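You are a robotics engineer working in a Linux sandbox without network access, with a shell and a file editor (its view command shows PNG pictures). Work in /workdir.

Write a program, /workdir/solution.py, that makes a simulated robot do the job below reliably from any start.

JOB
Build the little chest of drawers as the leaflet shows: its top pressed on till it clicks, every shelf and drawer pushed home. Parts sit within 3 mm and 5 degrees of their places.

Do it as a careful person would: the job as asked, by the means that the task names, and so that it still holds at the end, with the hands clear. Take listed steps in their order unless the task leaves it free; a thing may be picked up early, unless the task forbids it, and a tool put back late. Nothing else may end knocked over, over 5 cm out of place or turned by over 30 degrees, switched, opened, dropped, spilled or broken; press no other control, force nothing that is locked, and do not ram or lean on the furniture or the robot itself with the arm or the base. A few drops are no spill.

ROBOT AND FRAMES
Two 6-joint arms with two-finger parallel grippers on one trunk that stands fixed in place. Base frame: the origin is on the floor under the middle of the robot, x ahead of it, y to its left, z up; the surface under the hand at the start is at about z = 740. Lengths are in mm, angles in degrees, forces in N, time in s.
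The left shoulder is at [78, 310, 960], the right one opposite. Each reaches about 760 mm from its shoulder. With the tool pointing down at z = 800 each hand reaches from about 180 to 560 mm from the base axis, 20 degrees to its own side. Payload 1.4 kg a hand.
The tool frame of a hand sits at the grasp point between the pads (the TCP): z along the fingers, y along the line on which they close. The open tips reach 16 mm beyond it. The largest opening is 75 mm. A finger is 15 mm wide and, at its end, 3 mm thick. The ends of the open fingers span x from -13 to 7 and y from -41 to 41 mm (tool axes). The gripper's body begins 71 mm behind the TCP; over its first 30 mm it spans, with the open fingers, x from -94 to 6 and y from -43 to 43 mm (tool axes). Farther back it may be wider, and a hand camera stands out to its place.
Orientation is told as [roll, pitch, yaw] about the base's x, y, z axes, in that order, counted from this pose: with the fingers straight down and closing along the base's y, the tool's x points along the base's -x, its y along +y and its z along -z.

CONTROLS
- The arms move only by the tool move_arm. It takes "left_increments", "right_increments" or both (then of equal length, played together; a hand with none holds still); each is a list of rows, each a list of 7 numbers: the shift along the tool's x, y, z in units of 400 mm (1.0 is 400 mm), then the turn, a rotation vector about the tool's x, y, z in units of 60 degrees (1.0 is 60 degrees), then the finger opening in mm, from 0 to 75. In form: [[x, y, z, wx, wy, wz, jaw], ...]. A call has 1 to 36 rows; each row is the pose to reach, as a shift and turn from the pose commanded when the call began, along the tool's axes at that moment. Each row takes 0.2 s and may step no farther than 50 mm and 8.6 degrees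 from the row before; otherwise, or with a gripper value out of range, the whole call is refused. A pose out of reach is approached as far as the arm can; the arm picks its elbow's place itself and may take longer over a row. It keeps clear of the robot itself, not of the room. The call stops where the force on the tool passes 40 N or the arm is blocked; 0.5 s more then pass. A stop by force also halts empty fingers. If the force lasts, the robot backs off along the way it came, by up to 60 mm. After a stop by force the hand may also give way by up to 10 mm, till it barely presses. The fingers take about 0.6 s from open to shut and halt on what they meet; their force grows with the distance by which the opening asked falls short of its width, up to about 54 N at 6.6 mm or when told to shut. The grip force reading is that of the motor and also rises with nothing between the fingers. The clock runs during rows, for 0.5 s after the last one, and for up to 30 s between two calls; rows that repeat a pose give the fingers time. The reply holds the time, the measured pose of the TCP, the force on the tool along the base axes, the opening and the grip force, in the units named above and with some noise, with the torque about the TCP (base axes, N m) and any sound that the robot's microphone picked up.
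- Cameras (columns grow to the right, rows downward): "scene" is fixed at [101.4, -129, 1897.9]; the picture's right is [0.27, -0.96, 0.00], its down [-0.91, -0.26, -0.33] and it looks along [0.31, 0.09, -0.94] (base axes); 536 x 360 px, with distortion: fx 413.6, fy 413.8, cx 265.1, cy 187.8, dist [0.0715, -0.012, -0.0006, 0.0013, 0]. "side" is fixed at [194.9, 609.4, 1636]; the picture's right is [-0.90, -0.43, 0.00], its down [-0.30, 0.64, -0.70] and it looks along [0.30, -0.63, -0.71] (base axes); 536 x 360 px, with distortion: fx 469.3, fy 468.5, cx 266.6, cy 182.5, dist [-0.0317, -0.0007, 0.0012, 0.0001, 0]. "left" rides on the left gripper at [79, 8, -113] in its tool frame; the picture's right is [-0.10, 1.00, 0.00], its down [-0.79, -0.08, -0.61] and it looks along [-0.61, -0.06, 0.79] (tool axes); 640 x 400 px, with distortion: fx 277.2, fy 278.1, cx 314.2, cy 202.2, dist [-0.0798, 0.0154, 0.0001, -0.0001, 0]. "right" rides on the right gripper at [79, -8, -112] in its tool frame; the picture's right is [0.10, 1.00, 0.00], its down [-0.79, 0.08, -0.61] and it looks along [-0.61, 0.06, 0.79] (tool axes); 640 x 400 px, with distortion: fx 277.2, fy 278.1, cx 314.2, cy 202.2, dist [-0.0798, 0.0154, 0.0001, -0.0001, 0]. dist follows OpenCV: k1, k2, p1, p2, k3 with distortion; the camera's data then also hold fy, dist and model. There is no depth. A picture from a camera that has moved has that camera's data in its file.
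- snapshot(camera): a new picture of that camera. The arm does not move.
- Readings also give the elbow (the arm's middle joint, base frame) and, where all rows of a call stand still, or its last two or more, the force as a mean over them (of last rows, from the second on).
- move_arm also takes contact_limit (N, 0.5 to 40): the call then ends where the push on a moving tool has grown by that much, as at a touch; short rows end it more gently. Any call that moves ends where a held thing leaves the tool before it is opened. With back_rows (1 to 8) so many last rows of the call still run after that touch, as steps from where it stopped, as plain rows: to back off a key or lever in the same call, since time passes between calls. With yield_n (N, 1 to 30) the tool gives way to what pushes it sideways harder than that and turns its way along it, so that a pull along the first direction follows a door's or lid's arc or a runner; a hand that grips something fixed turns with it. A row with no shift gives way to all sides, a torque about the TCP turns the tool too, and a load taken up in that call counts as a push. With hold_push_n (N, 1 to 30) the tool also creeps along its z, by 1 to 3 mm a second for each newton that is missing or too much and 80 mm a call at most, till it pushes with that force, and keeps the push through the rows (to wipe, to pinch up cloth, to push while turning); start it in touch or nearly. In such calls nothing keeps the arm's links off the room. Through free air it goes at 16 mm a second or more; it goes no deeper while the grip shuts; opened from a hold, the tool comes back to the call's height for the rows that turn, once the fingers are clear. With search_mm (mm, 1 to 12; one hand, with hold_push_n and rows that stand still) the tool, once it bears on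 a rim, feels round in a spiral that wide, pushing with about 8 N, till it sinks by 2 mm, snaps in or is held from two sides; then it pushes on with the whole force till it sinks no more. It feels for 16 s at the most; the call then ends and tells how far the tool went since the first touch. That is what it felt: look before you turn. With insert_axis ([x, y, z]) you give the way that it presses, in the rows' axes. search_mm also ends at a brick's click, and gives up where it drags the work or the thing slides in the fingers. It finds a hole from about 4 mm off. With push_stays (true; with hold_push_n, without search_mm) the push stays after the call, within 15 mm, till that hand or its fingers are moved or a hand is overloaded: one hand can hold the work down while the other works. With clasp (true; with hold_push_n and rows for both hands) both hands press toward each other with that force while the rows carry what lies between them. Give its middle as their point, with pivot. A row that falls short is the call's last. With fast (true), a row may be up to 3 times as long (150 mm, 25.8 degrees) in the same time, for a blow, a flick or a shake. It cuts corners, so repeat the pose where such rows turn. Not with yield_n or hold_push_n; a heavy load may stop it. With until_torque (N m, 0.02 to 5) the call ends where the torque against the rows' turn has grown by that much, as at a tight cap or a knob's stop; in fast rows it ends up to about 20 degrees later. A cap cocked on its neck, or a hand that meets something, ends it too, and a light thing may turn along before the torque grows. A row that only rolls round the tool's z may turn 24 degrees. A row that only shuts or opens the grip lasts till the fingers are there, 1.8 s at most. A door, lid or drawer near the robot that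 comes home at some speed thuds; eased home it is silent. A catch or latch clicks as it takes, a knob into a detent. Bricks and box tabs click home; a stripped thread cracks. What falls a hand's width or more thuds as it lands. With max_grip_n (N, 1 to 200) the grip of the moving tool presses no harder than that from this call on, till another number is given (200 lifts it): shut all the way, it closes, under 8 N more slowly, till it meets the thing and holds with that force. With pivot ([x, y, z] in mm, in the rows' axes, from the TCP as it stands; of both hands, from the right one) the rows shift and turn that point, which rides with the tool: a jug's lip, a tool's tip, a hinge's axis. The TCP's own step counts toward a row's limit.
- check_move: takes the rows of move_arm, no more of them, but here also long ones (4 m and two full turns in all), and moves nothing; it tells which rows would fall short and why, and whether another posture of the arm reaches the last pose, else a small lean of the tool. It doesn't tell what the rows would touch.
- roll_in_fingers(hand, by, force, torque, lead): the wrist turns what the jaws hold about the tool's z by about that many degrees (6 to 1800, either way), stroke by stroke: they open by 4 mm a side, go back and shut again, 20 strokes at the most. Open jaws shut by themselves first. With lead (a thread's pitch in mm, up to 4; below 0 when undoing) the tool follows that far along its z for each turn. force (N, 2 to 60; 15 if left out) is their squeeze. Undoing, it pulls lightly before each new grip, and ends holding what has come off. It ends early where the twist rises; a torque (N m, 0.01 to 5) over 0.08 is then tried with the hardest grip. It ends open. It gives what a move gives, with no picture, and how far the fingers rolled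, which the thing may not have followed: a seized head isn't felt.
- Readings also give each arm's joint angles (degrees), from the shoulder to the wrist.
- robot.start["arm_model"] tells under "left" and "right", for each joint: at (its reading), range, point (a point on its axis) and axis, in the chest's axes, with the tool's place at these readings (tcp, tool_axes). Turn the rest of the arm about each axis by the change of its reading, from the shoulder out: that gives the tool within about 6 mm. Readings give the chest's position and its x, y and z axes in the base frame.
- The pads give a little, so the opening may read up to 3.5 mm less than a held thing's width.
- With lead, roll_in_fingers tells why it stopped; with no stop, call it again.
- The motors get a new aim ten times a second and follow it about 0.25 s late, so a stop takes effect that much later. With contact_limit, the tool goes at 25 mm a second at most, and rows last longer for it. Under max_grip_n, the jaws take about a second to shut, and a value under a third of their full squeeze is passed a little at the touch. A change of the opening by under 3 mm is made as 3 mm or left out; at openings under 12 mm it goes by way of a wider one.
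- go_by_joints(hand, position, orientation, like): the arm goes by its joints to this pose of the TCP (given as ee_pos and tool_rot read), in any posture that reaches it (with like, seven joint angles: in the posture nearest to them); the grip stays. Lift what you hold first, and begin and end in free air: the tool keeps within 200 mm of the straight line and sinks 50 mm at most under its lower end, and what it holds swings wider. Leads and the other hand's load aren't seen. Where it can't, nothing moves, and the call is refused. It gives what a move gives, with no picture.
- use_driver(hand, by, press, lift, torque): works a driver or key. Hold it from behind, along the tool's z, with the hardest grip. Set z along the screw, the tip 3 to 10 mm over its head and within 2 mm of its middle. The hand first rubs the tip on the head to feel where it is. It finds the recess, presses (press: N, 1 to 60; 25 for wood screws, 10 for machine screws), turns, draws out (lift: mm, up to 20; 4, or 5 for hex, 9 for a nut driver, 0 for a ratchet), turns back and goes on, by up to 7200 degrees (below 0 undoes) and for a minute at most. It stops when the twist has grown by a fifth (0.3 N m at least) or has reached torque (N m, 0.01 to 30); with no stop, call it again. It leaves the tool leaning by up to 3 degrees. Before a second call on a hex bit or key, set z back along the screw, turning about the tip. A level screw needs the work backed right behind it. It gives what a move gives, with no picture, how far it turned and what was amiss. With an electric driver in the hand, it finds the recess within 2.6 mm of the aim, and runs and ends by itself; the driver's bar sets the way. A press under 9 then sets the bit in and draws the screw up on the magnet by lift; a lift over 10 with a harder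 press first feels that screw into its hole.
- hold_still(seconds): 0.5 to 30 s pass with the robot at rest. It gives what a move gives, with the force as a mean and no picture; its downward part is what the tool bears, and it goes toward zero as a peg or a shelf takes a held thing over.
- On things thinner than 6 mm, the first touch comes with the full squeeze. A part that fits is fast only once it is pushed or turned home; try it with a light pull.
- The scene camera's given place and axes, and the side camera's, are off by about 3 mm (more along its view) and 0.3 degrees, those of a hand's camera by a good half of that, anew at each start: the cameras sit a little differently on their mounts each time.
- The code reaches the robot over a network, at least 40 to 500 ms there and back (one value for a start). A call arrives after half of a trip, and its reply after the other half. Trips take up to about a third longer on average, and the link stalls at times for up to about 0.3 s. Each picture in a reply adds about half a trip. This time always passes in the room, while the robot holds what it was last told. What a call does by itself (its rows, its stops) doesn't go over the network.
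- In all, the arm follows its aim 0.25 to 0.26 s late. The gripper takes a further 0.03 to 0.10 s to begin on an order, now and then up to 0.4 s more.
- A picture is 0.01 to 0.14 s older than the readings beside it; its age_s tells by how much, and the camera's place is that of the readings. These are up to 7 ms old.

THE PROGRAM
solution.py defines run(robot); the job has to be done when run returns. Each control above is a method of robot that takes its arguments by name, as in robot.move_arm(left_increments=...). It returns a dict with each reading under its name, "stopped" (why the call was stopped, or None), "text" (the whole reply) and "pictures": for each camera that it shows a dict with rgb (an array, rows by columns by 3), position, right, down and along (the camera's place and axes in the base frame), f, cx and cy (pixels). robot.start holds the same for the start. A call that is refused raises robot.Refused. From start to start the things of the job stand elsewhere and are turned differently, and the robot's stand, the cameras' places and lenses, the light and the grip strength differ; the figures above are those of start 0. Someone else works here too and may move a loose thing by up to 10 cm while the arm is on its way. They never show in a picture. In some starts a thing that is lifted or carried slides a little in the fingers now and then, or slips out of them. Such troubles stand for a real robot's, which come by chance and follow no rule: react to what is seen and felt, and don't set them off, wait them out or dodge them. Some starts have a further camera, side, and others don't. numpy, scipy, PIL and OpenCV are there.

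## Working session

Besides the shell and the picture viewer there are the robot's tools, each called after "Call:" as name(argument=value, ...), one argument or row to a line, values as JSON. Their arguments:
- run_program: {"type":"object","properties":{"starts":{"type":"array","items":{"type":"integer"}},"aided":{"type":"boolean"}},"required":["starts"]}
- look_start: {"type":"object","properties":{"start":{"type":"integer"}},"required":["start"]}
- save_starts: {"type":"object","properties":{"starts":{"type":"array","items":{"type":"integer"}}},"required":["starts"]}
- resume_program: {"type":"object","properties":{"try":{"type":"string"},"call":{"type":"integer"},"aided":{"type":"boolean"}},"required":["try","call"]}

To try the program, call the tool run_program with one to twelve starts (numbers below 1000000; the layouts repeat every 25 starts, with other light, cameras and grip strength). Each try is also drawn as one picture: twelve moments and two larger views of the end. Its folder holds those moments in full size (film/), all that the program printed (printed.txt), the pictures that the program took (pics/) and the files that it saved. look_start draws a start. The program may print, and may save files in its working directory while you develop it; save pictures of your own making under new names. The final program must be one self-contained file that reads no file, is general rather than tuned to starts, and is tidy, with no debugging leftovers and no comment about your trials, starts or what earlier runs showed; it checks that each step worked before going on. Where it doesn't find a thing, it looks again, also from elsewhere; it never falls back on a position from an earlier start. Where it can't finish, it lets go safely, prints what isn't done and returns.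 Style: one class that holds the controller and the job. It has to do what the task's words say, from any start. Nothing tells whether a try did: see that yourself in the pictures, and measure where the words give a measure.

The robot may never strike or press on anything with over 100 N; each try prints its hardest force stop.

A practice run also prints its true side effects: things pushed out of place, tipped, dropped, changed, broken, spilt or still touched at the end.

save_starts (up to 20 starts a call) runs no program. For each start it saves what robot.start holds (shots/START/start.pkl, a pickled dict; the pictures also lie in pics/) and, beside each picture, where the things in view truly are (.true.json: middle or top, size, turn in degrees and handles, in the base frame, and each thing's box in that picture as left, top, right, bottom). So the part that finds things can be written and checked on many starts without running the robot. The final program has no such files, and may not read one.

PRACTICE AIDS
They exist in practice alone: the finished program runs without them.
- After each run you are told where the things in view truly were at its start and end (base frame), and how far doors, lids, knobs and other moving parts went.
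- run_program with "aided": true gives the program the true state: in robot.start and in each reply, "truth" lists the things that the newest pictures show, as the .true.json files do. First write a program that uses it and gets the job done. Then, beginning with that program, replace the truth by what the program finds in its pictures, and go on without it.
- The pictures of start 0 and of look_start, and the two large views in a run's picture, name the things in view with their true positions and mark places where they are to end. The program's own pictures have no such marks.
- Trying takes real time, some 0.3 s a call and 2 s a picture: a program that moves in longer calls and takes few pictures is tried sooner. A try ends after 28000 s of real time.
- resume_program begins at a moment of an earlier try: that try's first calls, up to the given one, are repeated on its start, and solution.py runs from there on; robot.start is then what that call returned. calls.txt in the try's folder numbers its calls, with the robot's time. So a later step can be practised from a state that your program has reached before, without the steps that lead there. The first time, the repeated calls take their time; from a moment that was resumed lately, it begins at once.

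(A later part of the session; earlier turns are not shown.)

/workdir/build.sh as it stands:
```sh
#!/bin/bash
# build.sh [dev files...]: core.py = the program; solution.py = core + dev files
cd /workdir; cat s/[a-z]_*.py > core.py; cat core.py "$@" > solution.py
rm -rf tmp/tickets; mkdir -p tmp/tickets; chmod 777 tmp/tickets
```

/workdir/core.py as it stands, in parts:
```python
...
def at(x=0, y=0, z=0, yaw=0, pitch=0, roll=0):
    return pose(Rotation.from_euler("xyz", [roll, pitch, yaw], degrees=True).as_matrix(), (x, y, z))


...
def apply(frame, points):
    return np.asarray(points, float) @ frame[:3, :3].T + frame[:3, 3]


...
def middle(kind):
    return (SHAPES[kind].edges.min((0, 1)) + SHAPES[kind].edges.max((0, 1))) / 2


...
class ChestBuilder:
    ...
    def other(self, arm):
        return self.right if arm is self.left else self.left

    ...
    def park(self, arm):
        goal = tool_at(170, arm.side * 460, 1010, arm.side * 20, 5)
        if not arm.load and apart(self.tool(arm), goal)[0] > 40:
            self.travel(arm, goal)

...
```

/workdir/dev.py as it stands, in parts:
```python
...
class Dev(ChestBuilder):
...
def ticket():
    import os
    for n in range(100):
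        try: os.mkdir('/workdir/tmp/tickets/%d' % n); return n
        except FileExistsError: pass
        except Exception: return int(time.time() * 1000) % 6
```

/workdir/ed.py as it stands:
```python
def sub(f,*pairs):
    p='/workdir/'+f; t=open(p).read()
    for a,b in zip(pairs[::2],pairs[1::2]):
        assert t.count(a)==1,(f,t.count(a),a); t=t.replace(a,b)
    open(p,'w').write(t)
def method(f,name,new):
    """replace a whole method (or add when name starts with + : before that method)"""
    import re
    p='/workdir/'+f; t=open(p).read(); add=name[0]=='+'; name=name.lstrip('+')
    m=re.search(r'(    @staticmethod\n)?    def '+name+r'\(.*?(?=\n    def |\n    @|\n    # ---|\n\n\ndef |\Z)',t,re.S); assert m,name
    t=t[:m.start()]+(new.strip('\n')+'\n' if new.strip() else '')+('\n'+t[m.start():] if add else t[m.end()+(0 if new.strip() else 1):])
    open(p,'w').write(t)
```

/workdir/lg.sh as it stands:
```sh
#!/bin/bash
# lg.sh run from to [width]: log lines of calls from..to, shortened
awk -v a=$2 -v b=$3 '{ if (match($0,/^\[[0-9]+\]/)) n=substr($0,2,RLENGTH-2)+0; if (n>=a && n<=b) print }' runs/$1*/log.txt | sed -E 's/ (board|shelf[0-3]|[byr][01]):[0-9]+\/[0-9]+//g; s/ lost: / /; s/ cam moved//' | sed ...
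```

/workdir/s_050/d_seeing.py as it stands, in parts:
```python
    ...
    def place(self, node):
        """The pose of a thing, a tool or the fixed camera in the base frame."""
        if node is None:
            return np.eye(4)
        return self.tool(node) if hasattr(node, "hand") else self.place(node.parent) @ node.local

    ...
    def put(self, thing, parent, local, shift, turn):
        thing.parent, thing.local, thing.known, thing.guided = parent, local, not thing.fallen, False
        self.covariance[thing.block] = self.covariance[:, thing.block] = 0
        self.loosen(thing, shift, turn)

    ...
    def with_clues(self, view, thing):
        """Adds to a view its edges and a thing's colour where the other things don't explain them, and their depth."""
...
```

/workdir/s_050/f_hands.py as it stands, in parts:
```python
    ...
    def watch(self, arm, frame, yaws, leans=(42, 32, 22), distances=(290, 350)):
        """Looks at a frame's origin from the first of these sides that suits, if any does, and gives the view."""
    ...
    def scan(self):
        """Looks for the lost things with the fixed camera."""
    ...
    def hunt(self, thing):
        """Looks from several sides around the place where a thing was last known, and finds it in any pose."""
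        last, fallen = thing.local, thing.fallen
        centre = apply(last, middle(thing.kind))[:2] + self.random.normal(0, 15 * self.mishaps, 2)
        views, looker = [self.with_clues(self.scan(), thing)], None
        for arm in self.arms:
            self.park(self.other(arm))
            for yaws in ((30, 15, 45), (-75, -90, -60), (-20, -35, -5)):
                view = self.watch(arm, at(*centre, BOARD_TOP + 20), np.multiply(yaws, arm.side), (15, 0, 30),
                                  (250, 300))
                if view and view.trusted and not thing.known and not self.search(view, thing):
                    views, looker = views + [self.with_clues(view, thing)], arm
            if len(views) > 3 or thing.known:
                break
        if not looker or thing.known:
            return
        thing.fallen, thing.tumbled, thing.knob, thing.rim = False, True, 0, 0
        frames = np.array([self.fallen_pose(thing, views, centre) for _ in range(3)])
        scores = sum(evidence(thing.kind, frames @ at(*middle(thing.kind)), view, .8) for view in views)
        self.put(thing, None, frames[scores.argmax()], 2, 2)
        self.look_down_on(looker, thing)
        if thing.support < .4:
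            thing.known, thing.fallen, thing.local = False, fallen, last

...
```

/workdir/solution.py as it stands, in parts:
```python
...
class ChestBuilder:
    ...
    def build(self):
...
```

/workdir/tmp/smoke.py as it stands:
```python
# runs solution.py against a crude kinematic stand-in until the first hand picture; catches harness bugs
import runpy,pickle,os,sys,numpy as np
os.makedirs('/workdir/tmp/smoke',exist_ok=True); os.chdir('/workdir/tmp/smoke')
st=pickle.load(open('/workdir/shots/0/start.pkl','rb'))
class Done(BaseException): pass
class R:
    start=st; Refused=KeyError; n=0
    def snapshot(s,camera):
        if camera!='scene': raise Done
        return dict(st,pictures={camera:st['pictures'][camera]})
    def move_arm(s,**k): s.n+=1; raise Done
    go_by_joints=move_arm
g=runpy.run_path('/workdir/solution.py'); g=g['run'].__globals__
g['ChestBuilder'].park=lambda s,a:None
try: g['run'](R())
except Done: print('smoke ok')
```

```bash
cd /workdir && grep -E "TROUBLE|HUNT|DROP|grip |SETDOWN|jaw" runs/051_start2280/log.txt | awk -F'[][]' '$2>=105' | cut -c1-170 | head -50; ls runs/051_start2280 | head -40
```

```text
[106] HUNT right 4 [561.6, 161.1, 831.3] -6.13 up [0.1, 0.1, 10.0] 8s
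[106] HUNT right 4 [560.8, 160.8, 831.2] -6.28 up [-0.0, 0.0, 10.0] 7s
[106] HUNT right 4 [561.2, 160.9, 832.0] -6.05 up [0.1, 0.1, 10.0] 7s
[117] HUNT right 5 [627.4, -16.0, 794.9] 127.03 up [3.2, -8.6, 4.0] 8s
[117] HUNT right 5 [561.5, 161.1, 831.1] -6.34 up [-0.0, 0.0, 10.0] 8s
[117] HUNT right 5 [560.9, 161.0, 831.3] -6.03 up [0.0, -0.0, 10.0] 9s
[119] grip r right w 12 0.40 [46.0, 0.0, 117.5] [-0.5, 0.0, -0.9] at [666.7, 18.7, 762.0] 127.12 up [0.4, -0.8, 0.5]
[126] jaw r 0 0.00 44.50
[127] jaw r 36.00 36.10 0.00
[127] TROUBLE stand the right side the fingers missed the right side
[133] HUNT right 3 [647.0, -160.1, 803.6] 135.44 up [5.1, -7.5, 4.1] 5s
[133] HUNT right 3 [642.5, -144.8, 806.9] -62.88 up [-3.5, -7.5, -5.6] 6s
[133] HUNT right 3 [640.5, -140.9, 808.6] -60.65 up [-3.7, -7.5, -5.4] 5s
[143] HUNT right 4 [636.9, 3.8, 794.7] 107.86 up [1.8, -8.3, 5.3] 7s
[143] HUNT right 4 [637.8, 12.0, 794.2] 119.86 up [3.0, -8.3, 4.7] 7s
[143] HUNT right 4 [637.2, 2.7, 794.9] 106.83 up [1.7, -8.3, 5.3] 7s
[145] grip r right w 12 0.40 [45.0, 0.0, 117.9] [-0.3, 0.0, -1.0] at [680.7, 18.3, 753.3] 108.05 up [0.2, -0.8, 0.6]
[148] TROUBLE stand the right side the right side is not where it was
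[157] HUNT right 4 [622.1, 1.1, 796.2] 107.17 up [1.5, -8.7, 4.7] 8s
[157] HUNT right 4 [611.5, -8.9, 802.2] 111.20 up [1.8, -8.7, 4.6] 7s
[157] HUNT right 4 [619.9, 2.6, 797.3] 107.77 up [1.6, -8.7, 4.7] 7s
[159] grip r right w 12 0.40 [45.0, -0.0, 117.9] [-0.3, 0.0, -1.0] at [670.2, 14.4, 761.1] 108.01 up [0.2, -0.8, 0.6]
[162] TROUBLE stand the right side the right side is not where it was
calls.txt
ck_end_163.pkl
ck_s1_35.pkl
ck_s2_71.pkl
ck_s3_84.pkl
ck_s4_162.pkl
film
film.png
hunt_106.pkl
hunt_117.pkl
hunt_133.pkl
hunt_143.pkl
hunt_157.pkl
hunt_54.pkl
log.txt
moves.pkl
pics
printed.txt
solution.py
states.pkl
```

```bash
cd /workdir && grep -E "TROUBLE|HUNT|DROP|grip |SETDOWN" runs/051_start2276/log.txt | awk '/DROP back/{f=1} f' | cut -c1-170 | head -40; cat tmp/tv.py; cat mont.py | head -30
```

```text
[220] DROP back [404.5, 54.8, 858.4] [0.0, 0.1, 1.0]
[222] TROUBLE slide the back down the back slipped
[232] HUNT back 4 [359.2, 29.1, 767.6] -6.88 up [10.0, -0.0, -0.0] 7s
[232] HUNT back 4 [359.4, 29.4, 767.3] 53.99 up [10.0, 0.1, -0.1] 7s
[232] HUNT back 4 [359.3, 29.2, 767.3] 41.26 up [10.0, 0.1, -0.1] 7s
[239] TROUBLE slide the back down no hand can get at the back
[245] TROUBLE slide the back down no hand can get at the back
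[251] TROUBLE slide the back down no hand can get at the back
[257] TROUBLE slide the back down no hand can get at the back
[263] TROUBLE slide the back down no hand can get at the back
[269] TROUBLE slide the back down no hand can get at the back
[275] TROUBLE slide the back down no hand can get at the back
# tv.py RUN from to kind : truth vs belief of the nearest true thing
import sys; sys.path.insert(0,'/workdir')
from view import *
R=states(sys.argv[1]); kind=sys.argv[4]
for s in R:
    if s['truth'] and int(sys.argv[2])<=s['call']<=int(sys.argv[3]):
        out=[]
        for w in ('before','after'):
            if not s[w]: continue
            b=ChestBuilder.__new__(ChestBuilder); b.__dict__.update(pickle.loads(s[w]))
            for t in b.things: t.shape=SHAPES[t.kind]
            ts=[t for t in b.things if t.kind.startswith(kind) or (t.colour or '').startswith(kind)]; t=([t for t in ts if holder(t)] or ts)[int(sys.argv[5]) if len(sys.argv)>5 else 0]
            T=b.place(t); c=apply(T,(t.shape.low+t.shape.high)/2); out.append('%s %d t%d'%(c.round().astype(int),heading(T),np.degrees(np.arccos(abs(T[2,2])))))
        X=[x for x in s['truth'] if t.kind.split()[-1] in x['name'] and 'chest of' not in x['name']]
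        x=min(X,key=lambda x:np.linalg.norm(c-x['centre']),default=None)
        print(s['call'],s['cam'][0],' -> '.join(out),'%d/%d'%(t.shown,100*t.support),'| true',x and '%s %d t%d'%(np.array(x['centre'],int),wrap(x['yaw']+90),x['tilt']))
import sys, cv2, numpy as np
def mont(files, out, cols=3, scale=1.0, labels=None):
    ims=[cv2.imread(f) if isinstance(f,str) else f for f in files]
    ims=[cv2.resize(i,None,fx=scale,fy=scale,interpolation=cv2.INTER_CUBIC if scale>1 else cv2.INTER_AREA) for i in ims]
    h=max(i.shape[0] for i in ims); w=max(i.shape[1] for i in ims)
    rows=(len(ims)+cols-1)//cols
    M=np.zeros((rows*h,cols*w,3),np.uint8)
    for k,i in enumerate(ims):
        r,c=divmod(k,cols); M[r*h:r*h+i.shape[0],c*w:c*w+i.shape[1]]=i
        l=labels[k] if labels else (files[k][-30:] if isinstance(files[k],str) else str(k))
        cv2.putText(M,l,(c*w+3,r*h+14),0,0.45,(0,0,255),1)
    cv2.imwrite(out,M)
if __name__=='__main__':
    mont(sys.argv[4:],sys.argv[1],int(sys.argv[2]),float(sys.argv[3]))
```

```bash
cd /workdir && ./lg.sh 051_start2280 88 120 190 | grep -v -E "route|settle"; python tmp/tv.py 051_start2280 90 120 right | tail -8; ls runs/051_start2280/pics | awk -F_ '$1+0>=95 && $1+0<=120' | tr '\n' ' '
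```

```text
[89] look l  1.3 0.07 plint:60/84 top:36/88 right:126/81 divid:78/63 left:133/68 back:52/34 0.1s
[91] jaw l 0 11.50 58.40
[93] DROP right [556.3, 162.4, 879.4] [0.0, 0.0, 1.0]
[94] TEXT ['heard: thud']
[94] jaw l 27.50 27.40 0.00
[95] TROUBLE stand the right side the right side slipped
[101] look l  0.6 0.13 plint:96/76 top:81/83 divid:94/52 left:31/64 back:26/40 lost:right 0.1s
[101] search right False [559.1, 160.7, 882.2] -5.51
[103] look l  0.9 0.15 plint:79/84 top:102/82 divid:44/60 left:83/58 back:54/23 lost:right 0.1s
[103] search right False [559.1, 160.7, 882.2] -5.51
[106] look r  0.5 0.17 plint:45/86 top:104/78 divid:125/46 left:33/44 back:8/55 lost:right 0.3s
[106] search right False [559.1, 160.7, 882.2] -5.51
[106] HUNT right 4 [561.6, 161.1, 831.3] -6.13 up [0.1, 0.1, 10.0] 8s
[106] HUNT right 4 [560.8, 160.8, 831.2] -6.28 up [-0.0, 0.0, 10.0] 7s
[106] HUNT right 4 [561.2, 160.9, 832.0] -6.05 up [0.1, 0.1, 10.0] 7s
[110] look l  0.7 0.19 plint:95/84 top:117/82 divid:54/36 left:36/77 back:22/55 lost:right 0.1s
[110] search right False [559.1, 160.7, 882.2] -5.51
[112] look l  0.7 0.08 plint:114/78 top:74/87 divid:94/63 left:105/54 back:40/30 lost:right 0.1s
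[112] search right False [559.1, 160.7, 882.2] -5.51
[115] look r  1.3 0.13 plint:25/94 top:197/79 divid:116/27 left:23/58 lost:right 0.3s
[115] search right False [559.1, 160.7, 882.2] -5.51
[117] look r  1.0 0.16 plint:89/83 top:114/80 divid:54/43 left:38/72 back:22/48 lost:right 0.1s
[117] search right False [559.1, 160.7, 882.2] -5.51
[117] HUNT right 5 [627.4, -16.0, 794.9] 127.03 up [3.2, -8.6, 4.0] 8s
[117] HUNT right 5 [561.5, 161.1, 831.1] -6.34 up [-0.0, 0.0, 10.0] 8s
[117] HUNT right 5 [560.9, 161.0, 831.3] -6.03 up [0.0, -0.0, 10.0] 9s
[119] look r  0.5 0.12 plint:54/90 top:6/98 right:104/47 divid:154/19 left:18/84 0.6s
[119] grip r right w 12 0.40 [46.0, 0.0, 117.5] [-0.5, 0.0, -0.9] at [666.7, 18.7, 762.0] 127.12 up [0.4, -0.8, 0.5]
101 l [564 160 944] -5 t0 -> [564 160 944] -5 t0 0/0 | true [561 157 831] -6 t0
103 l [564 160 944] -5 t0 -> [564 160 944] -5 t0 0/0 | true [561 157 831] -6 t0
106 r [564 160 944] -5 t0 -> [564 160 944] -5 t0 0/0 | true [561 157 831] -6 t0
110 l [564 160 944] -5 t0 -> [564 160 944] -5 t0 0/0 | true [561 157 831] -6 t0
112 l [564 160 944] -5 t0 -> [564 160 944] -5 t0 0/0 | true [561 157 831] -6 t0
115 r [564 160 944] -5 t0 -> [564 160 944] -5 t0 0/0 | true [561 157 831] -6 t0
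117 r [564 160 944] -5 t0 -> [564 160 944] -5 t0 0/0 | true [561 157 831] -6 t0
119 r [627 -16 795] 127 t66 -> [628 -19 792] 127 t63 104/46 | true [561 157 831] -6 t0
096_right.json 096_right.png 106_right.json 106_right.png 109_left.json 109_left.png 112_left.json 112_left.png 
```

```bash
cd /workdir && cat view.py | head -40; sed -n '/def with_clues/,/def slid_pose/p' s/d_seeing.py | head -150
```

```text
from off import *
from PIL import Image
def states(run):
    f=open(glob.glob(f'runs/{run}*')[0]+'/states.pkl','rb'); R=[]
    while True:
        try: R.append(pickle.load(f))
        except EOFError: return R
def load(run,call,when='after',R=None):
    d=glob.glob(f'runs/{run}*')[0]; R=R or states(run); k=[i for i,s in enumerate(R) if s['call']==call][-1]; s=R[k]
    b=ChestBuilder.__new__(ChestBuilder); b.__dict__.update(pickle.loads(s[when]))
    for t in b.things: t.shape=SHAPES[t.kind]
    fs=[x for x in sorted(glob.glob(f"{d}/pics/*_{s['cam']}.json"),key=lambda x:int(os.path.basename(x).split('_')[0])) if '/000_' not in x]
    same=lambda m:np.allclose(m['position'],s['meta']['position'],atol=1e-3) and np.allclose(m['along'],s['meta']['along'],atol=1e-5) and abs(m.get('age_s',0)-s['meta'].get('age_s',0))<1e-6
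    f=[min((x for x in fs if same(json.load(open(x)))),key=lambda x:abs(int(os.path.basename(x).split('_')[0])-1.15*call))[:-4]+'png']
    pic=dict(s['meta'],rgb=np.array(Image.open(f[0]).convert('RGB')))
    b.robot=Fake(None); b.robot.pic=pic
    return b,make_view(s['cam'],pic),s
if __name__=='__main__':
    # view.py run cols scale call[b|a|n] ...   (b before, a after, n no lines; 'all' draws lost things too)
    run,cols,scale=sys.argv[1],int(sys.argv[2]),float(sys.argv[3]); R=states(run); ims=[]; crop=None; L=[]
    for c in sys.argv[4:]:
        if ',' in c: crop=[int(x) for x in c.split(',')]; continue
        m=c[-1] if c[-1] in 'abn' else 'a'; b,v,s=load(run,int(c.rstrip('abn')),'before' if m=='b' else 'after',R)
        ims.append(overlay(b,v,scale,crop,m!='n')); L.append(c)
    mont(ims,'tmp/a.png',cols,labels=L)
    def with_clues(self, view, thing):
        """Adds to a view its edges and a thing's colour where the other things don't explain them, and their depth."""
        view.camera = camera = self.camera(view.name)[0]
        grid = np.stack(np.meshgrid(*[np.arange(.5, size, 2) for size in view.size]), -1)
        flat = cv2.undistortPoints(((grid - view.centre) / view.focal).reshape(-1, 1, 2), np.eye(3), view.dist)
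        rays = np.c_[flat[:, 0], np.ones(len(flat))] @ camera[:3, :3].T
        depths = np.array([np.full(len(rays), 5000.)] + [
            first_hit(shape, apply(inv(frame), camera[:3, 3]), rays @ frame[:3, :3], margin)
            for shape, frame, margin in self.solids(view, thing)])
        surfaces = 2 * depths.argmin(0) + (camera[2, 3] + depths.min(0) * rays[:, 2] > BOARD_TOP + 5)
        depth, surfaces = (image.reshape(grid.shape[:2]).repeat(2, 0).repeat(2, 1)
                           for image in (depths.min(0), surfaces))
        colour = colour_match(view.rgb, thing.colour) if thing.colour else np.zeros(depth.shape)
        alike = np.isin(surfaces, [one for one in np.unique(surfaces) if (colour[surfaces == one] > 0).mean() > .6])
        colour[(cv2.dilate((alike | (surfaces < 2)).astype(np.uint8), np.ones((5, 5))) > 0) & (colour > 0)] = 0
        ends = self.stretches(view, [other for other in self.tracked() if other is not thing]).uv
        fresh = np.ones(depth.shape, np.uint8)
        cv2.polylines(fresh, (ends + .2 * (ends - ends[:, ::-1])).round().astype(np.int32), False, 0, 3)
        view.clues = np.dstack([edge_tensor(view.channels) * fresh[..., None], colour, depth]).astype(np.float32)
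        return view

    def climb(self, kind, views, frames, vary):
        """The pose that the views bear out best. Guesses at a part's middle climb side by side; the worst drop out."""
        broods = frames[:, None]
        for blur, kept in zip(np.geomspace(7, .7, 16), np.geomspace(len(frames) / 60, 4, 16).astype(int)):
            scores = sum(evidence(kind, broods.reshape(-1, 4, 4), view, blur) for view in views)
            scores = scores.reshape(broods.shape[:2])
            best = broods[np.arange(len(broods)), scores.argmax(1)][np.argsort(-scores.max(1))[:kept]]
            broods = vary(best.repeat(min(len(frames) // 4 // kept, 200), 0), blur).reshape(kept, -1, 4, 4)
            broods[:, 0] = best
        return best[0] @ at(*-middle(kind))

    def slid_pose(self, thing, view):
```

```bash
cd /workdir && python view.py 051_start2280 2 1 106n 119a && sed -n '/def fallen_pose/,/^    def [a-z_]*(/p' s/d_seeing.py; sed -n '/^def evidence/,/^def [a-z_]*(/p' s/*.py
```

```text
    def fallen_pose(self, thing, views, centre):
        """Where the views show a thing that lies anyhow on the others, around a centre.

        A panel may also have toppled in its own plane, and stick in a slot of the rack or the plinth.
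        """
        above = np.r_[centre, 1e5]
        rays = np.c_[np.array(list(product(range(-300, 301, 3), repeat=2))), np.full(201 ** 2, BOARD_TOP - 9 - 1e5)]
        solids = [(other.shape, self.place(other)) for other in self.tracked()]
        shares = np.min([first_hit(shape, apply(inv(frame), above), rays @ frame[:3, :3], -1)
                         for shape, frame in solids], 0, initial=1)
        ground = (1e5 + shares * rays[:, 2] + 1).reshape(201, 201)
        slotted = np.where(ground < BOARD_TOP + 26, np.minimum(ground, BOARD_TOP), ground)
        is_panel, across = thing.kind in RACK_SLOTS, thing.shape.high - thing.shape.low < 20

        def vary(frames, size):
            frames = jostled(frames, 1.2 * size, 1.5 * min(size, 15), self.random)
            frames[::5] = frames[::5] @ FLIPS[self.random.integers(4, size=len(frames[::5]))]
            frames[:, 0, 3] = np.maximum(frames[:, 0, 3], self.board.local[0, 3] + TABLE_EDGE)
            if size > 1.6:
                points = (SKINS[thing.kind] - middle(thing.kind)) @ frames[:, :3, :3].transpose(0, 2, 1)
                cells = np.clip((points[..., :2] + frames[:, None, :2, 3] - centre) / 3 + 100.5, 0, 200).astype(int)
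                low, high = ((level[tuple(cells.T)].T - points[..., 2]).max(1) for level in (slotted, ground))
                on_edge = is_panel & (np.abs(frames[:, 2, :3] @ across) < .2)
                frames[:, 2, 3] = np.where(on_edge, np.clip(frames[:, 2, 3], low, high), high)
            return frames

        frames = np.array([at(*centre, 2000, yaw) for yaw in range(0, 360, 3)] * 100)
        frames = frames @ RESTS[self.random.choice(6, len(frames), p=(.35, .15, .15, .15, .1, .1))]
        frames[::4] = pose(thing.local[:3, :3], np.r_[centre, 2000])
        frames = vary(frames, 50)
        if is_panel:
            toppled = jostled(np.array([at(z=-30)] * 4000), 35 * ~across, 55 * across, self.random)
            frames = np.concatenate([frames, vary(thing.local @ at(*middle(thing.kind)) @ toppled, 1.7)])
        return self.climb(thing.kind, views, frames, vary)

    def fit_board(self, view, guesses, spread):
def evidence(kind, frames, view, blur):
    """How well the unexplained edges and colours of a view bear out each of these poses of a part's middle."""
    tensor = cv2.GaussianBlur(view.clues[..., :2], None, blur) * max(blur / 1.3, 1)
    tensor /= np.maximum(np.linalg.norm(tensor, axis=2, keepdims=True), 1)
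    local = (inv(view.camera) @ frames).astype(np.float32)
    turns, places = local[:, :3, :3].transpose(0, 2, 1), local[:, None, :3, 3]
    line = ((places @ local[:, :3, :3])[:, 0] @ SIGHT_LINES.T).argmin(1)
    points, ways, areas = (column[line] for column in aspects(kind))
    points = points @ turns + places
    uv = pixels(view, points)
    values = sample(np.dstack([tensor, view.clues[..., 2:]]), uv)
    shown = in_picture(view, points) & (points[..., 2] < values[..., 3] + 5)
    values *= (shown * np.minimum(points[..., 2] / 80, 1) ** 3)[..., None]  # what is very near must not outweigh all
    right, down = np.moveaxis(pixels(view, points[:, :80] + ways @ turns) - uv[:, :80], -1, 0)
    length = np.hypot(right, down) + 1e-6
    edges = (values[:, :80, 0] * (right ** 2 - down ** 2) - 2 * values[:, :80, 1] * right * down) / length
    areas = areas * (view.focal[0] / np.maximum(np.linalg.norm(places[:, 0], axis=1), 130)) ** 2
    return (edges - .3 * length * (values[:, :80, 3] > 0)).sum(1) + values[:, 80:, 2].mean(1) * areas / 30


# ---------------------------------------------------------------- kinematics

JOINTS = [0, 1, 3, 4, 5, 6]  # the readings that belong to real joints
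BASE, OFFSET, SAG, LASH, SLACK, MOUNT = (slice(a, b) for a, b in
                                         ((0, 5), (5, 11), (11, 17), (17, 23), (23, 29), (29, 35)))
SLACK_SPREAD = np.array([.12, .08, .08, .1, .1, .1]) * DEG
ERROR_SPREAD = np.r_[7, 7, 4, DEG, DEG,  # the shoulder's place and tilt
                     np.array([1, 1.5, 1.5, 2, 2, 2]) * DEG,  # the joints' zeros
                     np.array([0, .05, .1, .4, .8, 0]) * DEG,  # their sag per N m
                     np.array([.2, .04, .04, .04, .1, .1]) * DEG,  # their backlash
                     SLACK_SPREAD, 1.8, 1.8, 1.8, np.full(3, .2 * DEG)]  # the rest, and the camera's mount
STIFFNESS = np.array([80, 80, 80, 10, 10, 10]) * 1000.  # N mm per radian
FRICTION = np.array([.28, .8, .75, .6, .5, .38]) * DEG  # how far each joint trails its command
TREMORS = FRICTION * list(product([1], *[(1, -1)] * 5))  # swings that free all joints


def forward(arm, joints):
```

View /workdir/tmp/a.png

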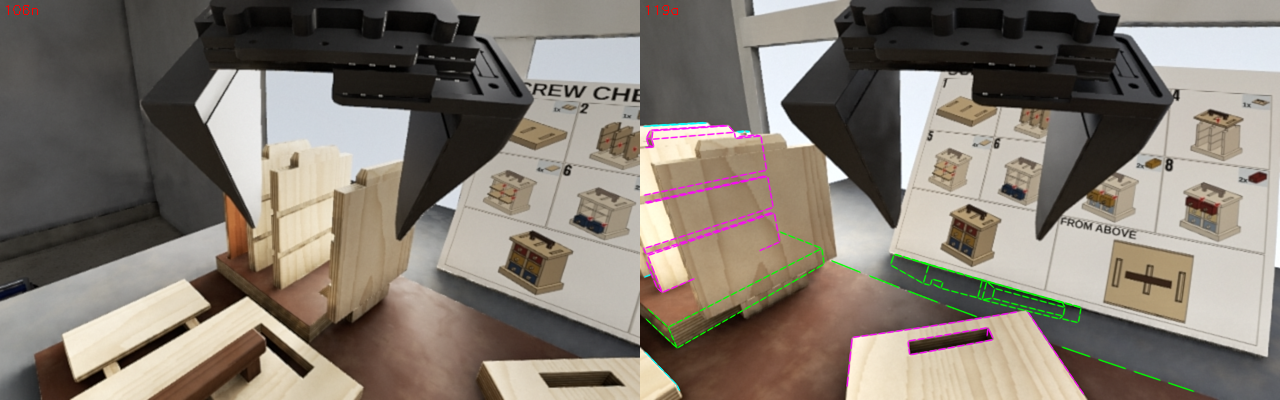

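```bash
cd /workdir && sed -n '/    def fit(/,/    def with_clues/p' s/d_seeing.py | head -290
```

```text
    def fit(self, view, group, enough=.35, tries=2):
        """Keeps the best of a few updates if enough edges bear it out. Either way it notes each thing's support."""
        for thing in group:
            thing.shown = thing.support = 0
        before, results = self.belief(), []
        for _ in range(tries):
            self.restore(before)
            support = self.update(view, group)
            if support is not None:
                results.append((support, self.belief()))
            if support is None or support > enough + .2:
                break
        support, after = max(results, key=lambda result: result[0], default=(0, before))
        self.restore(after if support > enough else (*before[:3], after[3]))
        return support > enough

    def snapshot(self, name):
        view = make_view(name, self.robot.snapshot(camera=name)["pictures"][name])
        if name in HANDS:
            arm = self.arms[HANDS.index(name)]
            self.sense(arm, view.given @ inv(arm.mount), arm.joints)
        return view

    def family(self, thing):
        return [thing] + [other for other in self.things if other.parent is thing and other.known]

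    def look(self, arm):
        """Takes a picture and fits first the things that are known best, then the others one by one."""
        view, known = self.snapshot(arm.hand), self.tracked()
        for thing in self.things:
            thing.shown = thing.support = 0
        limit = max(1.5, self.doubt(*self.camera(arm.hand)))
        for thing in known:
            if holder(thing):
                self.let_move(thing, .2, .25)
            elif thing is not self.board:
                self.loosen(thing, .04, .03)
            own = self.sensitivity(thing) - self.sensitivity(thing.parent)
            thing.firm = thing is self.board or self.doubt(self.place(thing), own) < limit
        firm = [thing for thing in known if thing.firm and getattr(thing.parent, "firm", True)]
        view.trusted = self.fit(view, firm, tries=2 + 2 * (limit > 8)) or limit < 4
        if view.trusted:
            self.check_board(view)
            for thing in known:
                if not thing.firm:
                    self.fit(view, [thing] + [child for child in self.family(thing)[1:] if child.firm])
            for thing in known:
                if thing is not self.board and not hasattr(thing.parent, "kind") and not thing.guided:
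                    self.check(view, thing)
                if thing.kind == "drawer" and thing.known and thing.parent is not self.plinth and not thing.guided:
                    self.find_knob(view, thing)
                    if thing.tumbled:
                        self.find_opening(view, thing)
        return view

    def colours(self, view, thing, points):
        """The colours at the visible ones of these points of a thing."""
        camera = self.camera(view.name)[0]
        points = apply(self.place(thing), points)
        local = apply(inv(camera), points)
        seen = in_picture(view, local) & self.unhidden(camera[:3, 3], points, self.solids(view))
        return sample(view.rgb, pixels(view, local[None]))[0, seen]

    def agreement(self, thing):
        """How many stretches of edge the last fit showed of a thing and its parts, and the share that fitted."""
        shown = sum(member.shown for member in self.family(thing))
        return shown, sum(member.shown * member.support for member in self.family(thing)) / max(shown, 1)

    def check_board(self, view):
        """The other poses count from the board's, so it is moved only if it fits clearly better elsewhere."""
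        shown, support = self.agreement(self.board)
        if shown > 100 and support < .45:
            before = self.belief()
            self.let_move(self.board, 5, .4)
            if not self.fit(view, self.family(self.board), support + .1, 3):
                self.restore(before)

    def check(self, view, thing):
        """Follows a thing that fits badly: near its old place, then farther off, then tilted or slid in the fingers."""
        shown, support = self.agreement(thing)
        camera, frame = self.camera(view.name)[0], self.place(thing)
        if holder(thing):
            across = abs(unit(frame[:3, 3] - camera[:3, 3]) @ self.tool(thing.parent)[:3, 1])
            in_sight = thing.kind in FACE_HEIGHT or across > .4
        else:
            in_sight = shown > 60 if len(self.family(thing)) > 1 else from_above(camera, frame[:3, 3])
        if shown <= 20 or support >= .5 or not in_sight or any(other.fallen for other in self.things):
            return
        before, results = self.belief(), []
        doubtful = support < .4 if holder(thing) else thing.kind == "drawer" and shown > 50
        for scale, anyhow in ((1, False), (3, False), (1, True))[:2 + doubtful if holder(thing) or shown > 35 else 1]:
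            if anyhow and holder(thing):
                thing.local = inv(self.tool(thing.parent)) @ self.slid_pose(thing, view)
            elif anyhow:
                self.loosen(thing, 2, 8)
            self.let_move(thing, 3 * scale, 2.5 * scale)
            enough = .5 if holder(thing) else .55 if anyhow else .42
            if self.fit(view, self.family(thing), max(support + .15, enough), 3):
                results.append((np.prod(self.agreement(thing)), self.belief()))
            self.restore(before)
            if results and (support >= .4 or not holder(thing)):
                break
        fitting, belief = max(results, key=lambda result: result[0], default=(0, before))
        if fitting > 1.2 * shown * support + 5:
            self.restore(belief)
        elif support < .25 and not holder(thing):
            thing.known = False
            self.search(view, thing)

    def find_opening(self, view, drawer):
        """Weighs on which face of a drawer a rim is brighter than what lies within, and turns its frame to suit."""
        camera, frame = self.camera(view.name)[0], self.place(drawer)
        eye, flip = apply(inv(frame), camera[:3, 3]) - middle("drawer"), about(middle("drawer"), roll=180)
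        points = apply(frame if eye[2] > 0 else frame @ flip, RIM_AND_WITHIN)
        local = apply(inv(camera), points)
        seen = (in_picture(view, local) & self.unhidden(camera[:3, 3], points, self.solids(view, drawer))).all(0)
        if drawer.support > .28 and seen.sum() > 8 and np.linalg.norm(eye) < min(4 * (abs(eye[2]) - 19), 450):
            rim, within = sample(view.rgb, pixels(view, local[:, seen])).mean(2) + .1
            drawer.rim += np.sign(eye[2]) * np.clip((np.median(rim / within) - 1.25) / .15, -1, 1)
        if drawer.rim < 0:
            self.put(drawer, drawer.parent, drawer.local @ flip, 1, 1)
        drawer.rim = min(abs(drawer.rim), 2)

    def find_knob(self, view, drawer):
        """Weighs at which end of a drawer the knob's outline shows, and turns the drawer's frame to suit."""
        camera, frame = self.camera(view.name)[0], self.place(drawer)
        solids = self.solids(view, drawer) + [(DRAWER_BOX, frame, 0)]
        for sign in (1, -1) * int(drawer.shown > 25 and drawer.support > .4):
            points = apply(frame, KNOB * (sign, 1, 1))
            local = apply(inv(camera), points)
            if in_picture(view, local).all():
                uv = pixels(view, local)
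                hull = ConvexHull(uv).vertices
                ring = np.c_[hull, np.roll(hull, -1)]
                ring = ring[self.unhidden(camera[:3, 3], points[ring], solids).all(1)]
                if len(ring) >= 7:
                    drawer.knob += sign * outline_evidence(view, uv[ring], np.ptp(uv, axis=0).max())
        if drawer.knob < 0:
            self.put(drawer, drawer.parent, drawer.local @ at(yaw=180), (1, 1, .5), 1)
        drawer.knob = min(abs(drawer.knob), 3)

    def candidates(self, view, kind, colour, centre, span, level, yaws, step=2.):
        """Likely poses of a part that stands on this level, found in a plan view of its upper face."""
        camera = self.camera(view.name)[0]
        xs, ys = (np.arange(c - s, c + s, step) for c, s in zip(centre, span))
        grid = np.stack(np.meshgrid(xs, ys, [level + FACE_HEIGHT[kind]], indexing="ij"), -1)[:, :, 0]
        local = apply(inv(camera), grid)
        solids = [] if kind == "board" else self.solids(view)
        clear = self.unhidden(camera[:3, 3], grid[::3, ::3] - (0, 0, 1), solids).repeat(3, 0).repeat(3, 1)
        valid = in_picture(view, local) & clear[:len(xs), :len(ys)] & from_above(camera, grid, .45)
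        uv = pixels(view, local)
        tensor = cv2.GaussianBlur(edge_tensor(sample(view.channels, uv)), None, .8)
        maps = (np.dstack([tensor, colour_match(sample(view.rgb, uv), colour)]) * valid[..., None]).astype(np.float32)
        scores = []
        for yaw in yaws:
            template, (high, wide) = face_template(kind, yaw, step)
            padded = np.pad(maps, ((high, high), (wide, wide), (0, 0)))
            scores.append(cv2.matchTemplate(padded, template, cv2.TM_CCORR))
        scores, found = np.array(scores), []
        for _ in range(5):
            k, i, j = np.unravel_index(scores.argmax(), scores.shape)
            found.append((scores[k, i, j], at(xs[i], ys[j], level, yaws[k])))
            scores[:, max(i - 5, 0):i + 6, max(j - 5, 0):j + 6] = -1
        return found

    def guesses(self, view, thing):
        """Level poses that a lost thing may have: near its last place or, if new or told by its colour, anywhere."""
        last = thing.local
        if thing is self.plinth and len(self.family(thing)) > 1:
            shifts = sorted(product(range(-100, 101, 25), repeat=2), key=np.linalg.norm)[:57]
            marked = self.top if self.top.parent is thing else thing
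            seat = np.eye(4) if marked is thing else marked.local
            found = self.candidates(view, marked.kind, marked.colour, last[:2, 3], (200, 200),
                                    BOARD_TOP + seat[2, 3], heading(last) + np.arange(-88, 90, 4))
            return [(frame @ inv(seat), 3) for _, frame in found] + [(last @ at(*shift), 9) for shift in shifts]
        if thing.kind not in FACE_HEIGHT:
            return [(last, 3), (last, 8)]
        regions = [(last[:2, 3], (200, 200), last[2, 3])] * seen_before(thing)
        if thing.kind == "drawer" or not regions:
            regions.append((self.board.local[:2, 3], (260, 540), BOARD_TOP + RAIL_HEIGHT * (thing.kind == "shelf")))
        found = [guess for region in regions
                 for guess in self.candidates(view, thing.kind, thing.colour, *region, np.arange(-90, 90, 4))]
        return [(last, 2)] * seen_before(thing) + [
            (frame, 2.5) for score, frame in found if score > .5 and not self.overlaps(thing, frame)
            and self.clearance(SKINS[thing.kind], frame[None], self.things, 9)[0] > 0]

    def search(self, view, thing):
        """Looks for a lost thing that stands level, or for a drawer also tilted."""
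        if thing.fallen:
            return False
        before, results = self.belief(), []
        for frame, spread in self.guesses(view, thing):
            self.put(thing, None, frame, .3, .2)
            self.let_move(thing, spread, min(spread, 6))
            fitted = self.fit(view, self.family(thing), .5 if thing.kind == "drawer" and view.name in HANDS else .42)
            if not fitted and thing.kind == "drawer" and thing.support > .25:
                self.loosen(thing, 2, 8)
                fitted = self.fit(view, [thing], .58, 3)
            if fitted and self.handle_agrees(view, thing):
                shown, support = self.agreement(thing)
                if shown > 15 * min(len(self.family(thing)), 4):
                    results.append((support, self.belief()))
            thing.known = False
            self.restore(before)
        if results:
            self.restore(max(results, key=lambda result: result[0])[1])
            thing.known, thing.knob = True, 0
            self.loosen(thing, 1, 1)
            self.let_move(thing, 2, 2)
            if thing.kind == "drawer":
                self.find_knob(view, thing)
        return thing.known

    def handle_agrees(self, view, thing):
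        """The top and the plinth look alike but for the top's dark handle."""
        if thing.kind not in HANDLE_SPOTS or len(self.family(thing)) > 1:
            return True
        height = FACE_HEIGHT[thing.kind]
        handle = self.colours(view, thing, HANDLE_SPOTS[thing.kind])
        face = self.colours(view, thing, box(-55, 55, -45, 45, height, height))
        if min(len(handle), len(face)) < 4:
            return False
        return (handle[:, 1].mean() < .85 * face[:, 1].mean()) == (thing is self.top)

    def overlaps(self, thing, frame):
        points = apply(frame, self.random.uniform(thing.shape.low, thing.shape.high, (60, 3)))
        for other in self.things:
            if other.known and other is not thing and other is not self.board and other.parent is not thing:
                local = apply(inv(self.place(other)), points)
                if ((local > other.shape.low) & (local < other.shape.high)).all(1).mean() > .15:
                    return True
        return False

    def search_all(self, view):
        missed = set()
        for thing in self.things:
            if not (thing.known or thing.fallen or (thing.kind, thing.colour) in missed or self.search(view, thing)):
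                missed.add((thing.kind, thing.colour))

    def with_clues(self, view, thing):
```

```bash
cd /workdir && sed -n '/    def look(/,$p' s/d_seeing.py | head -90; grep -n "look_down_on" s/*
```

```text
    def look(self, arm):
        """Takes a picture and fits first the things that are known best, then the others one by one."""
        view, known = self.snapshot(arm.hand), self.tracked()
        for thing in self.things:
            thing.shown = thing.support = 0
        limit = max(1.5, self.doubt(*self.camera(arm.hand)))
        for thing in known:
            if holder(thing):
                self.let_move(thing, .2, .25)
            elif thing is not self.board:
                self.loosen(thing, .04, .03)
            own = self.sensitivity(thing) - self.sensitivity(thing.parent)
            thing.firm = thing is self.board or self.doubt(self.place(thing), own) < limit
        firm = [thing for thing in known if thing.firm and getattr(thing.parent, "firm", True)]
        view.trusted = self.fit(view, firm, tries=2 + 2 * (limit > 8)) or limit < 4
        if view.trusted:
            self.check_board(view)
            for thing in known:
                if not thing.firm:
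                    self.fit(view, [thing] + [child for child in self.family(thing)[1:] if child.firm])
            for thing in known:
                if thing is not self.board and not hasattr(thing.parent, "kind") and not thing.guided:
                    self.check(view, thing)
                if thing.kind == "drawer" and thing.known and thing.parent is not self.plinth and not thing.guided:
                    self.find_knob(view, thing)
                    if thing.tumbled:
                        self.find_opening(view, thing)
        return view

    def colours(self, view, thing, points):
        """The colours at the visible ones of these points of a thing."""
        camera = self.camera(view.name)[0]
        points = apply(self.place(thing), points)
        local = apply(inv(camera), points)
        seen = in_picture(view, local) & self.unhidden(camera[:3, 3], points, self.solids(view))
        return sample(view.rgb, pixels(view, local[None]))[0, seen]

    def agreement(self, thing):
        """How many stretches of edge the last fit showed of a thing and its parts, and the share that fitted."""
        shown = sum(member.shown for member in self.family(thing))
        return shown, sum(member.shown * member.support for member in self.family(thing)) / max(shown, 1)

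    def check_board(self, view):
        """The other poses count from the board's, so it is moved only if it fits clearly better elsewhere."""
        shown, support = self.agreement(self.board)
        if shown > 100 and support < .45:
            before = self.belief()
            self.let_move(self.board, 5, .4)
            if not self.fit(view, self.family(self.board), support + .1, 3):
                self.restore(before)

    def check(self, view, thing):
        """Follows a thing that fits badly: near its old place, then farther off, then tilted or slid in the fingers."""
        shown, support = self.agreement(thing)
        camera, frame = self.camera(view.name)[0], self.place(thing)
        if holder(thing):
            across = abs(unit(frame[:3, 3] - camera[:3, 3]) @ self.tool(thing.parent)[:3, 1])
            in_sight = thing.kind in FACE_HEIGHT or across > .4
        else:
            in_sight = shown > 60 if len(self.family(thing)) > 1 else from_above(camera, frame[:3, 3])
        if shown <= 20 or support >= .5 or not in_sight or any(other.fallen for other in self.things):
            return
        before, results = self.belief(), []
        doubtful = support < .4 if holder(thing) else thing.kind == "drawer" and shown > 50
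        for scale, anyhow in ((1, False), (3, False), (1, True))[:2 + doubtful if holder(thing) or shown > 35 else 1]:
            if anyhow and holder(thing):
                thing.local = inv(self.tool(thing.parent)) @ self.slid_pose(thing, view)
            elif anyhow:
                self.loosen(thing, 2, 8)
            self.let_move(thing, 3 * scale, 2.5 * scale)
            enough = .5 if holder(thing) else .55 if anyhow else .42
            if self.fit(view, self.family(thing), max(support + .15, enough), 3):
                results.append((np.prod(self.agreement(thing)), self.belief()))
            self.restore(before)
            if results and (support >= .4 or not holder(thing)):
                break
        fitting, belief = max(results, key=lambda result: result[0], default=(0, before))
        if fitting > 1.2 * shown * support + 5:
            self.restore(belief)
        elif support < .25 and not holder(thing):
            thing.known = False
            self.search(view, thing)

    def find_opening(self, view, drawer):
        """Weighs on which face of a drawer a rim is brighter than what lies within, and turns its frame to suit."""
        camera, frame = self.camera(view.name)[0], self.place(drawer)
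        eye, flip = apply(inv(frame), camera[:3, 3]) - middle("drawer"), about(middle("drawer"), roll=180)
        points = apply(frame if eye[2] > 0 else frame @ flip, RIM_AND_WITHIN)
        local = apply(inv(camera), points)
        seen = (in_picture(view, local) & self.unhidden(camera[:3, 3], points, self.solids(view, drawer))).all(0)
s/f_hands.py:27:    def look_down_on(self, arm, thing):
s/f_hands.py:61:        self.look_down_on(looker, thing)
s/f_hands.py:238:                self.look_down_on(arm, thing)
```

```bash
cd /workdir && cat > tmp/e68.py <<'EOF'
from ed import *
method('s/f_hands.py','look_down_on','''
    def look_down_on(self, arm, thing):
        self.park(self.other(arm))
        return self.watch(arm, at(*apply(self.place(thing), middle(thing.kind))),
                          np.multiply((-20, 10, -50, 40), arm.side), (20, 5, 35), (210, 260, 310))

    def shows_at(self, thing, frame):
        """Supposes a lost thing at a pose, and tells whether the hands' cameras bear that out."""
        thing.knob = thing.rim = 0
        self.put(thing, None, frame, 2, 2)
        marks = [(thing.shown, thing.shown * thing.support)
                 for arm in self.arms if thing.known and self.look_down_on(arm, thing)]
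        shown, fitting = np.sum([(1, 0), *marks], 0)
        return thing.known and fitting > .4 * shown
''')
sub('s/f_hands.py',
'views, looker = [self.with_clues(self.scan(), thing)], None','views = [self.with_clues(self.scan(), thing)]',
'views, looker = views + [self.with_clues(view, thing)], arm','views.append(self.with_clues(view, thing))',
'if not looker or thing.known:','if len(views) < 2 or thing.known:',
'thing.fallen, thing.tumbled, thing.knob, thing.rim = False, True, 0, 0','thing.fallen, thing.tumbled = False, True',
'''        self.put(thing, None, frames[scores.argmax()], 2, 2)
        self.look_down_on(looker, thing)
        if thing.support < .4:
''','''        if not any(self.shows_at(thing, frame) for frame in frames[np.argsort(-scores)]):
''')
EOF
PYTHONPATH=$PYTHONPATH:. python tmp/e68.py; sed -n '/    def put(/,/^$/p' s/*.py; sed -n '/def hunt/,/def locate/p' s/f_hands.py; grep -n "fallen" s/c_arms.py s/d_seeing.py; cat res.sh; cat tmp/x_panels.py; cat tmp/x_res.py
```

```text
    def put(self, thing, parent, local, shift, turn):
        thing.parent, thing.local, thing.known, thing.guided = parent, local, not thing.fallen, False
        self.covariance[thing.block] = self.covariance[:, thing.block] = 0
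        self.loosen(thing, shift, turn)

    def hunt(self, thing):
        """Looks from several sides around the place where a thing was last known, and finds it in any pose."""
        last, fallen = thing.local, thing.fallen
        centre = apply(last, middle(thing.kind))[:2] + self.random.normal(0, 15 * self.mishaps, 2)
        views = [self.with_clues(self.scan(), thing)]
        for arm in self.arms:
            self.park(self.other(arm))
            for yaws in ((30, 15, 45), (-75, -90, -60), (-20, -35, -5)):
                view = self.watch(arm, at(*centre, BOARD_TOP + 20), np.multiply(yaws, arm.side), (15, 0, 30),
                                  (250, 300))
                if view and view.trusted and not thing.known and not self.search(view, thing):
                    views.append(self.with_clues(view, thing))
            if len(views) > 3 or thing.known:
                break
        if len(views) < 2 or thing.known:
            return
        thing.fallen, thing.tumbled = False, True
        frames = np.array([self.fallen_pose(thing, views, centre) for _ in range(3)])
        scores = sum(evidence(thing.kind, frames @ at(*middle(thing.kind)), view, .8) for view in views)
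        if not any(self.shows_at(thing, frame) for frame in frames[np.argsort(-scores)]):
            thing.known, thing.fallen, thing.local = False, fallen, last

    def locate(self, thing):
s/c_arms.py:205:        """A thing has left its grip. It may have fallen, or be caught in the fingers in some other way."""
s/c_arms.py:210:        thing.known, thing.fallen = False, True
s/d_seeing.py:11:                                block=self.add_state(np.zeros(6)), known=False, firm=False, guided=False, fallen=False,
s/d_seeing.py:78:        thing.parent, thing.local, thing.known, thing.guided = parent, local, not thing.fallen, False
s/d_seeing.py:263:        if shown <= 20 or support >= .5 or not in_sight or any(other.fallen for other in self.things):
s/d_seeing.py:365:        if thing.fallen:
s/d_seeing.py:413:            if not (thing.known or thing.fallen or (thing.kind, thing.colour) in missed or self.search(view, thing)):
s/d_seeing.py:468:    def fallen_pose(self, thing, views, centre):
#!/bin/bash
cd /workdir; ck=$(cd runs; ls $1/ck_end_*); sed "s|CK|$ck|" tmp/x_res.py > tmp/x_now.py; ./build.sh dev.py tmp/x_now.py; python -c "import ast;ast.parse(open('solution.py').read())"; echo $ck; tail -1 runs/$1/calls.txt
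def script(b):
    k = ticket(); rng = np.random.default_rng(int(time.time()) + 1000 * k)
    b.drops = [['back'], ['divid'], ['left'], ['right'], ['back'], ['divid', 'back']][k % 6]; b.wide = 14
    b.say('DROPS', b.drops); print(b.drops)
    b.random = rng
    import itertools
    steps = Dev.steps; Dev.steps = lambda s: itertools.islice(steps(s), 7)
    b.build()
    for line in open('log.txt'):
        if 'TROUBLE' in line: print(line.strip())
RESUME = '/workdir/runs/CK'
def script(b):
    b.stepno -= 1; n = 7 - b.stepno
    import itertools
    steps = Dev.steps; Dev.steps = lambda s: itertools.islice(steps(s), n)
    for t in b.things: t.shape = SHAPES[t.kind]
    b.build()
    for line in open('log.txt'):
        if 'TROUBLE' in line: print(line.strip())
```

```bash
cd /workdir && cat > tmp/x_drops.py <<'EOF'
def script(b):
    rng = np.random.default_rng(int(time.time()) + 1000 * ticket())
    class Chance:
        def __contains__(s, name): return rng.random() < {'back': .03, 'right': .15, 'divid': .15, 'left': .15, 'top': .3}.get(name, .1)
        def remove(s, name): pass
    Dev.drops = Chance(); b.wide = 16
    b.random = rng
    b.build()
EOF
./build.sh && python tmp/smoke.py && awk 'length>120' solution.py | wc -l && cp -r s s_052 && ./build.sh dev.py tmp/x_drops.py && python tmp/smoke.py
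```

```text
smoke ok
0
smoke ok
```

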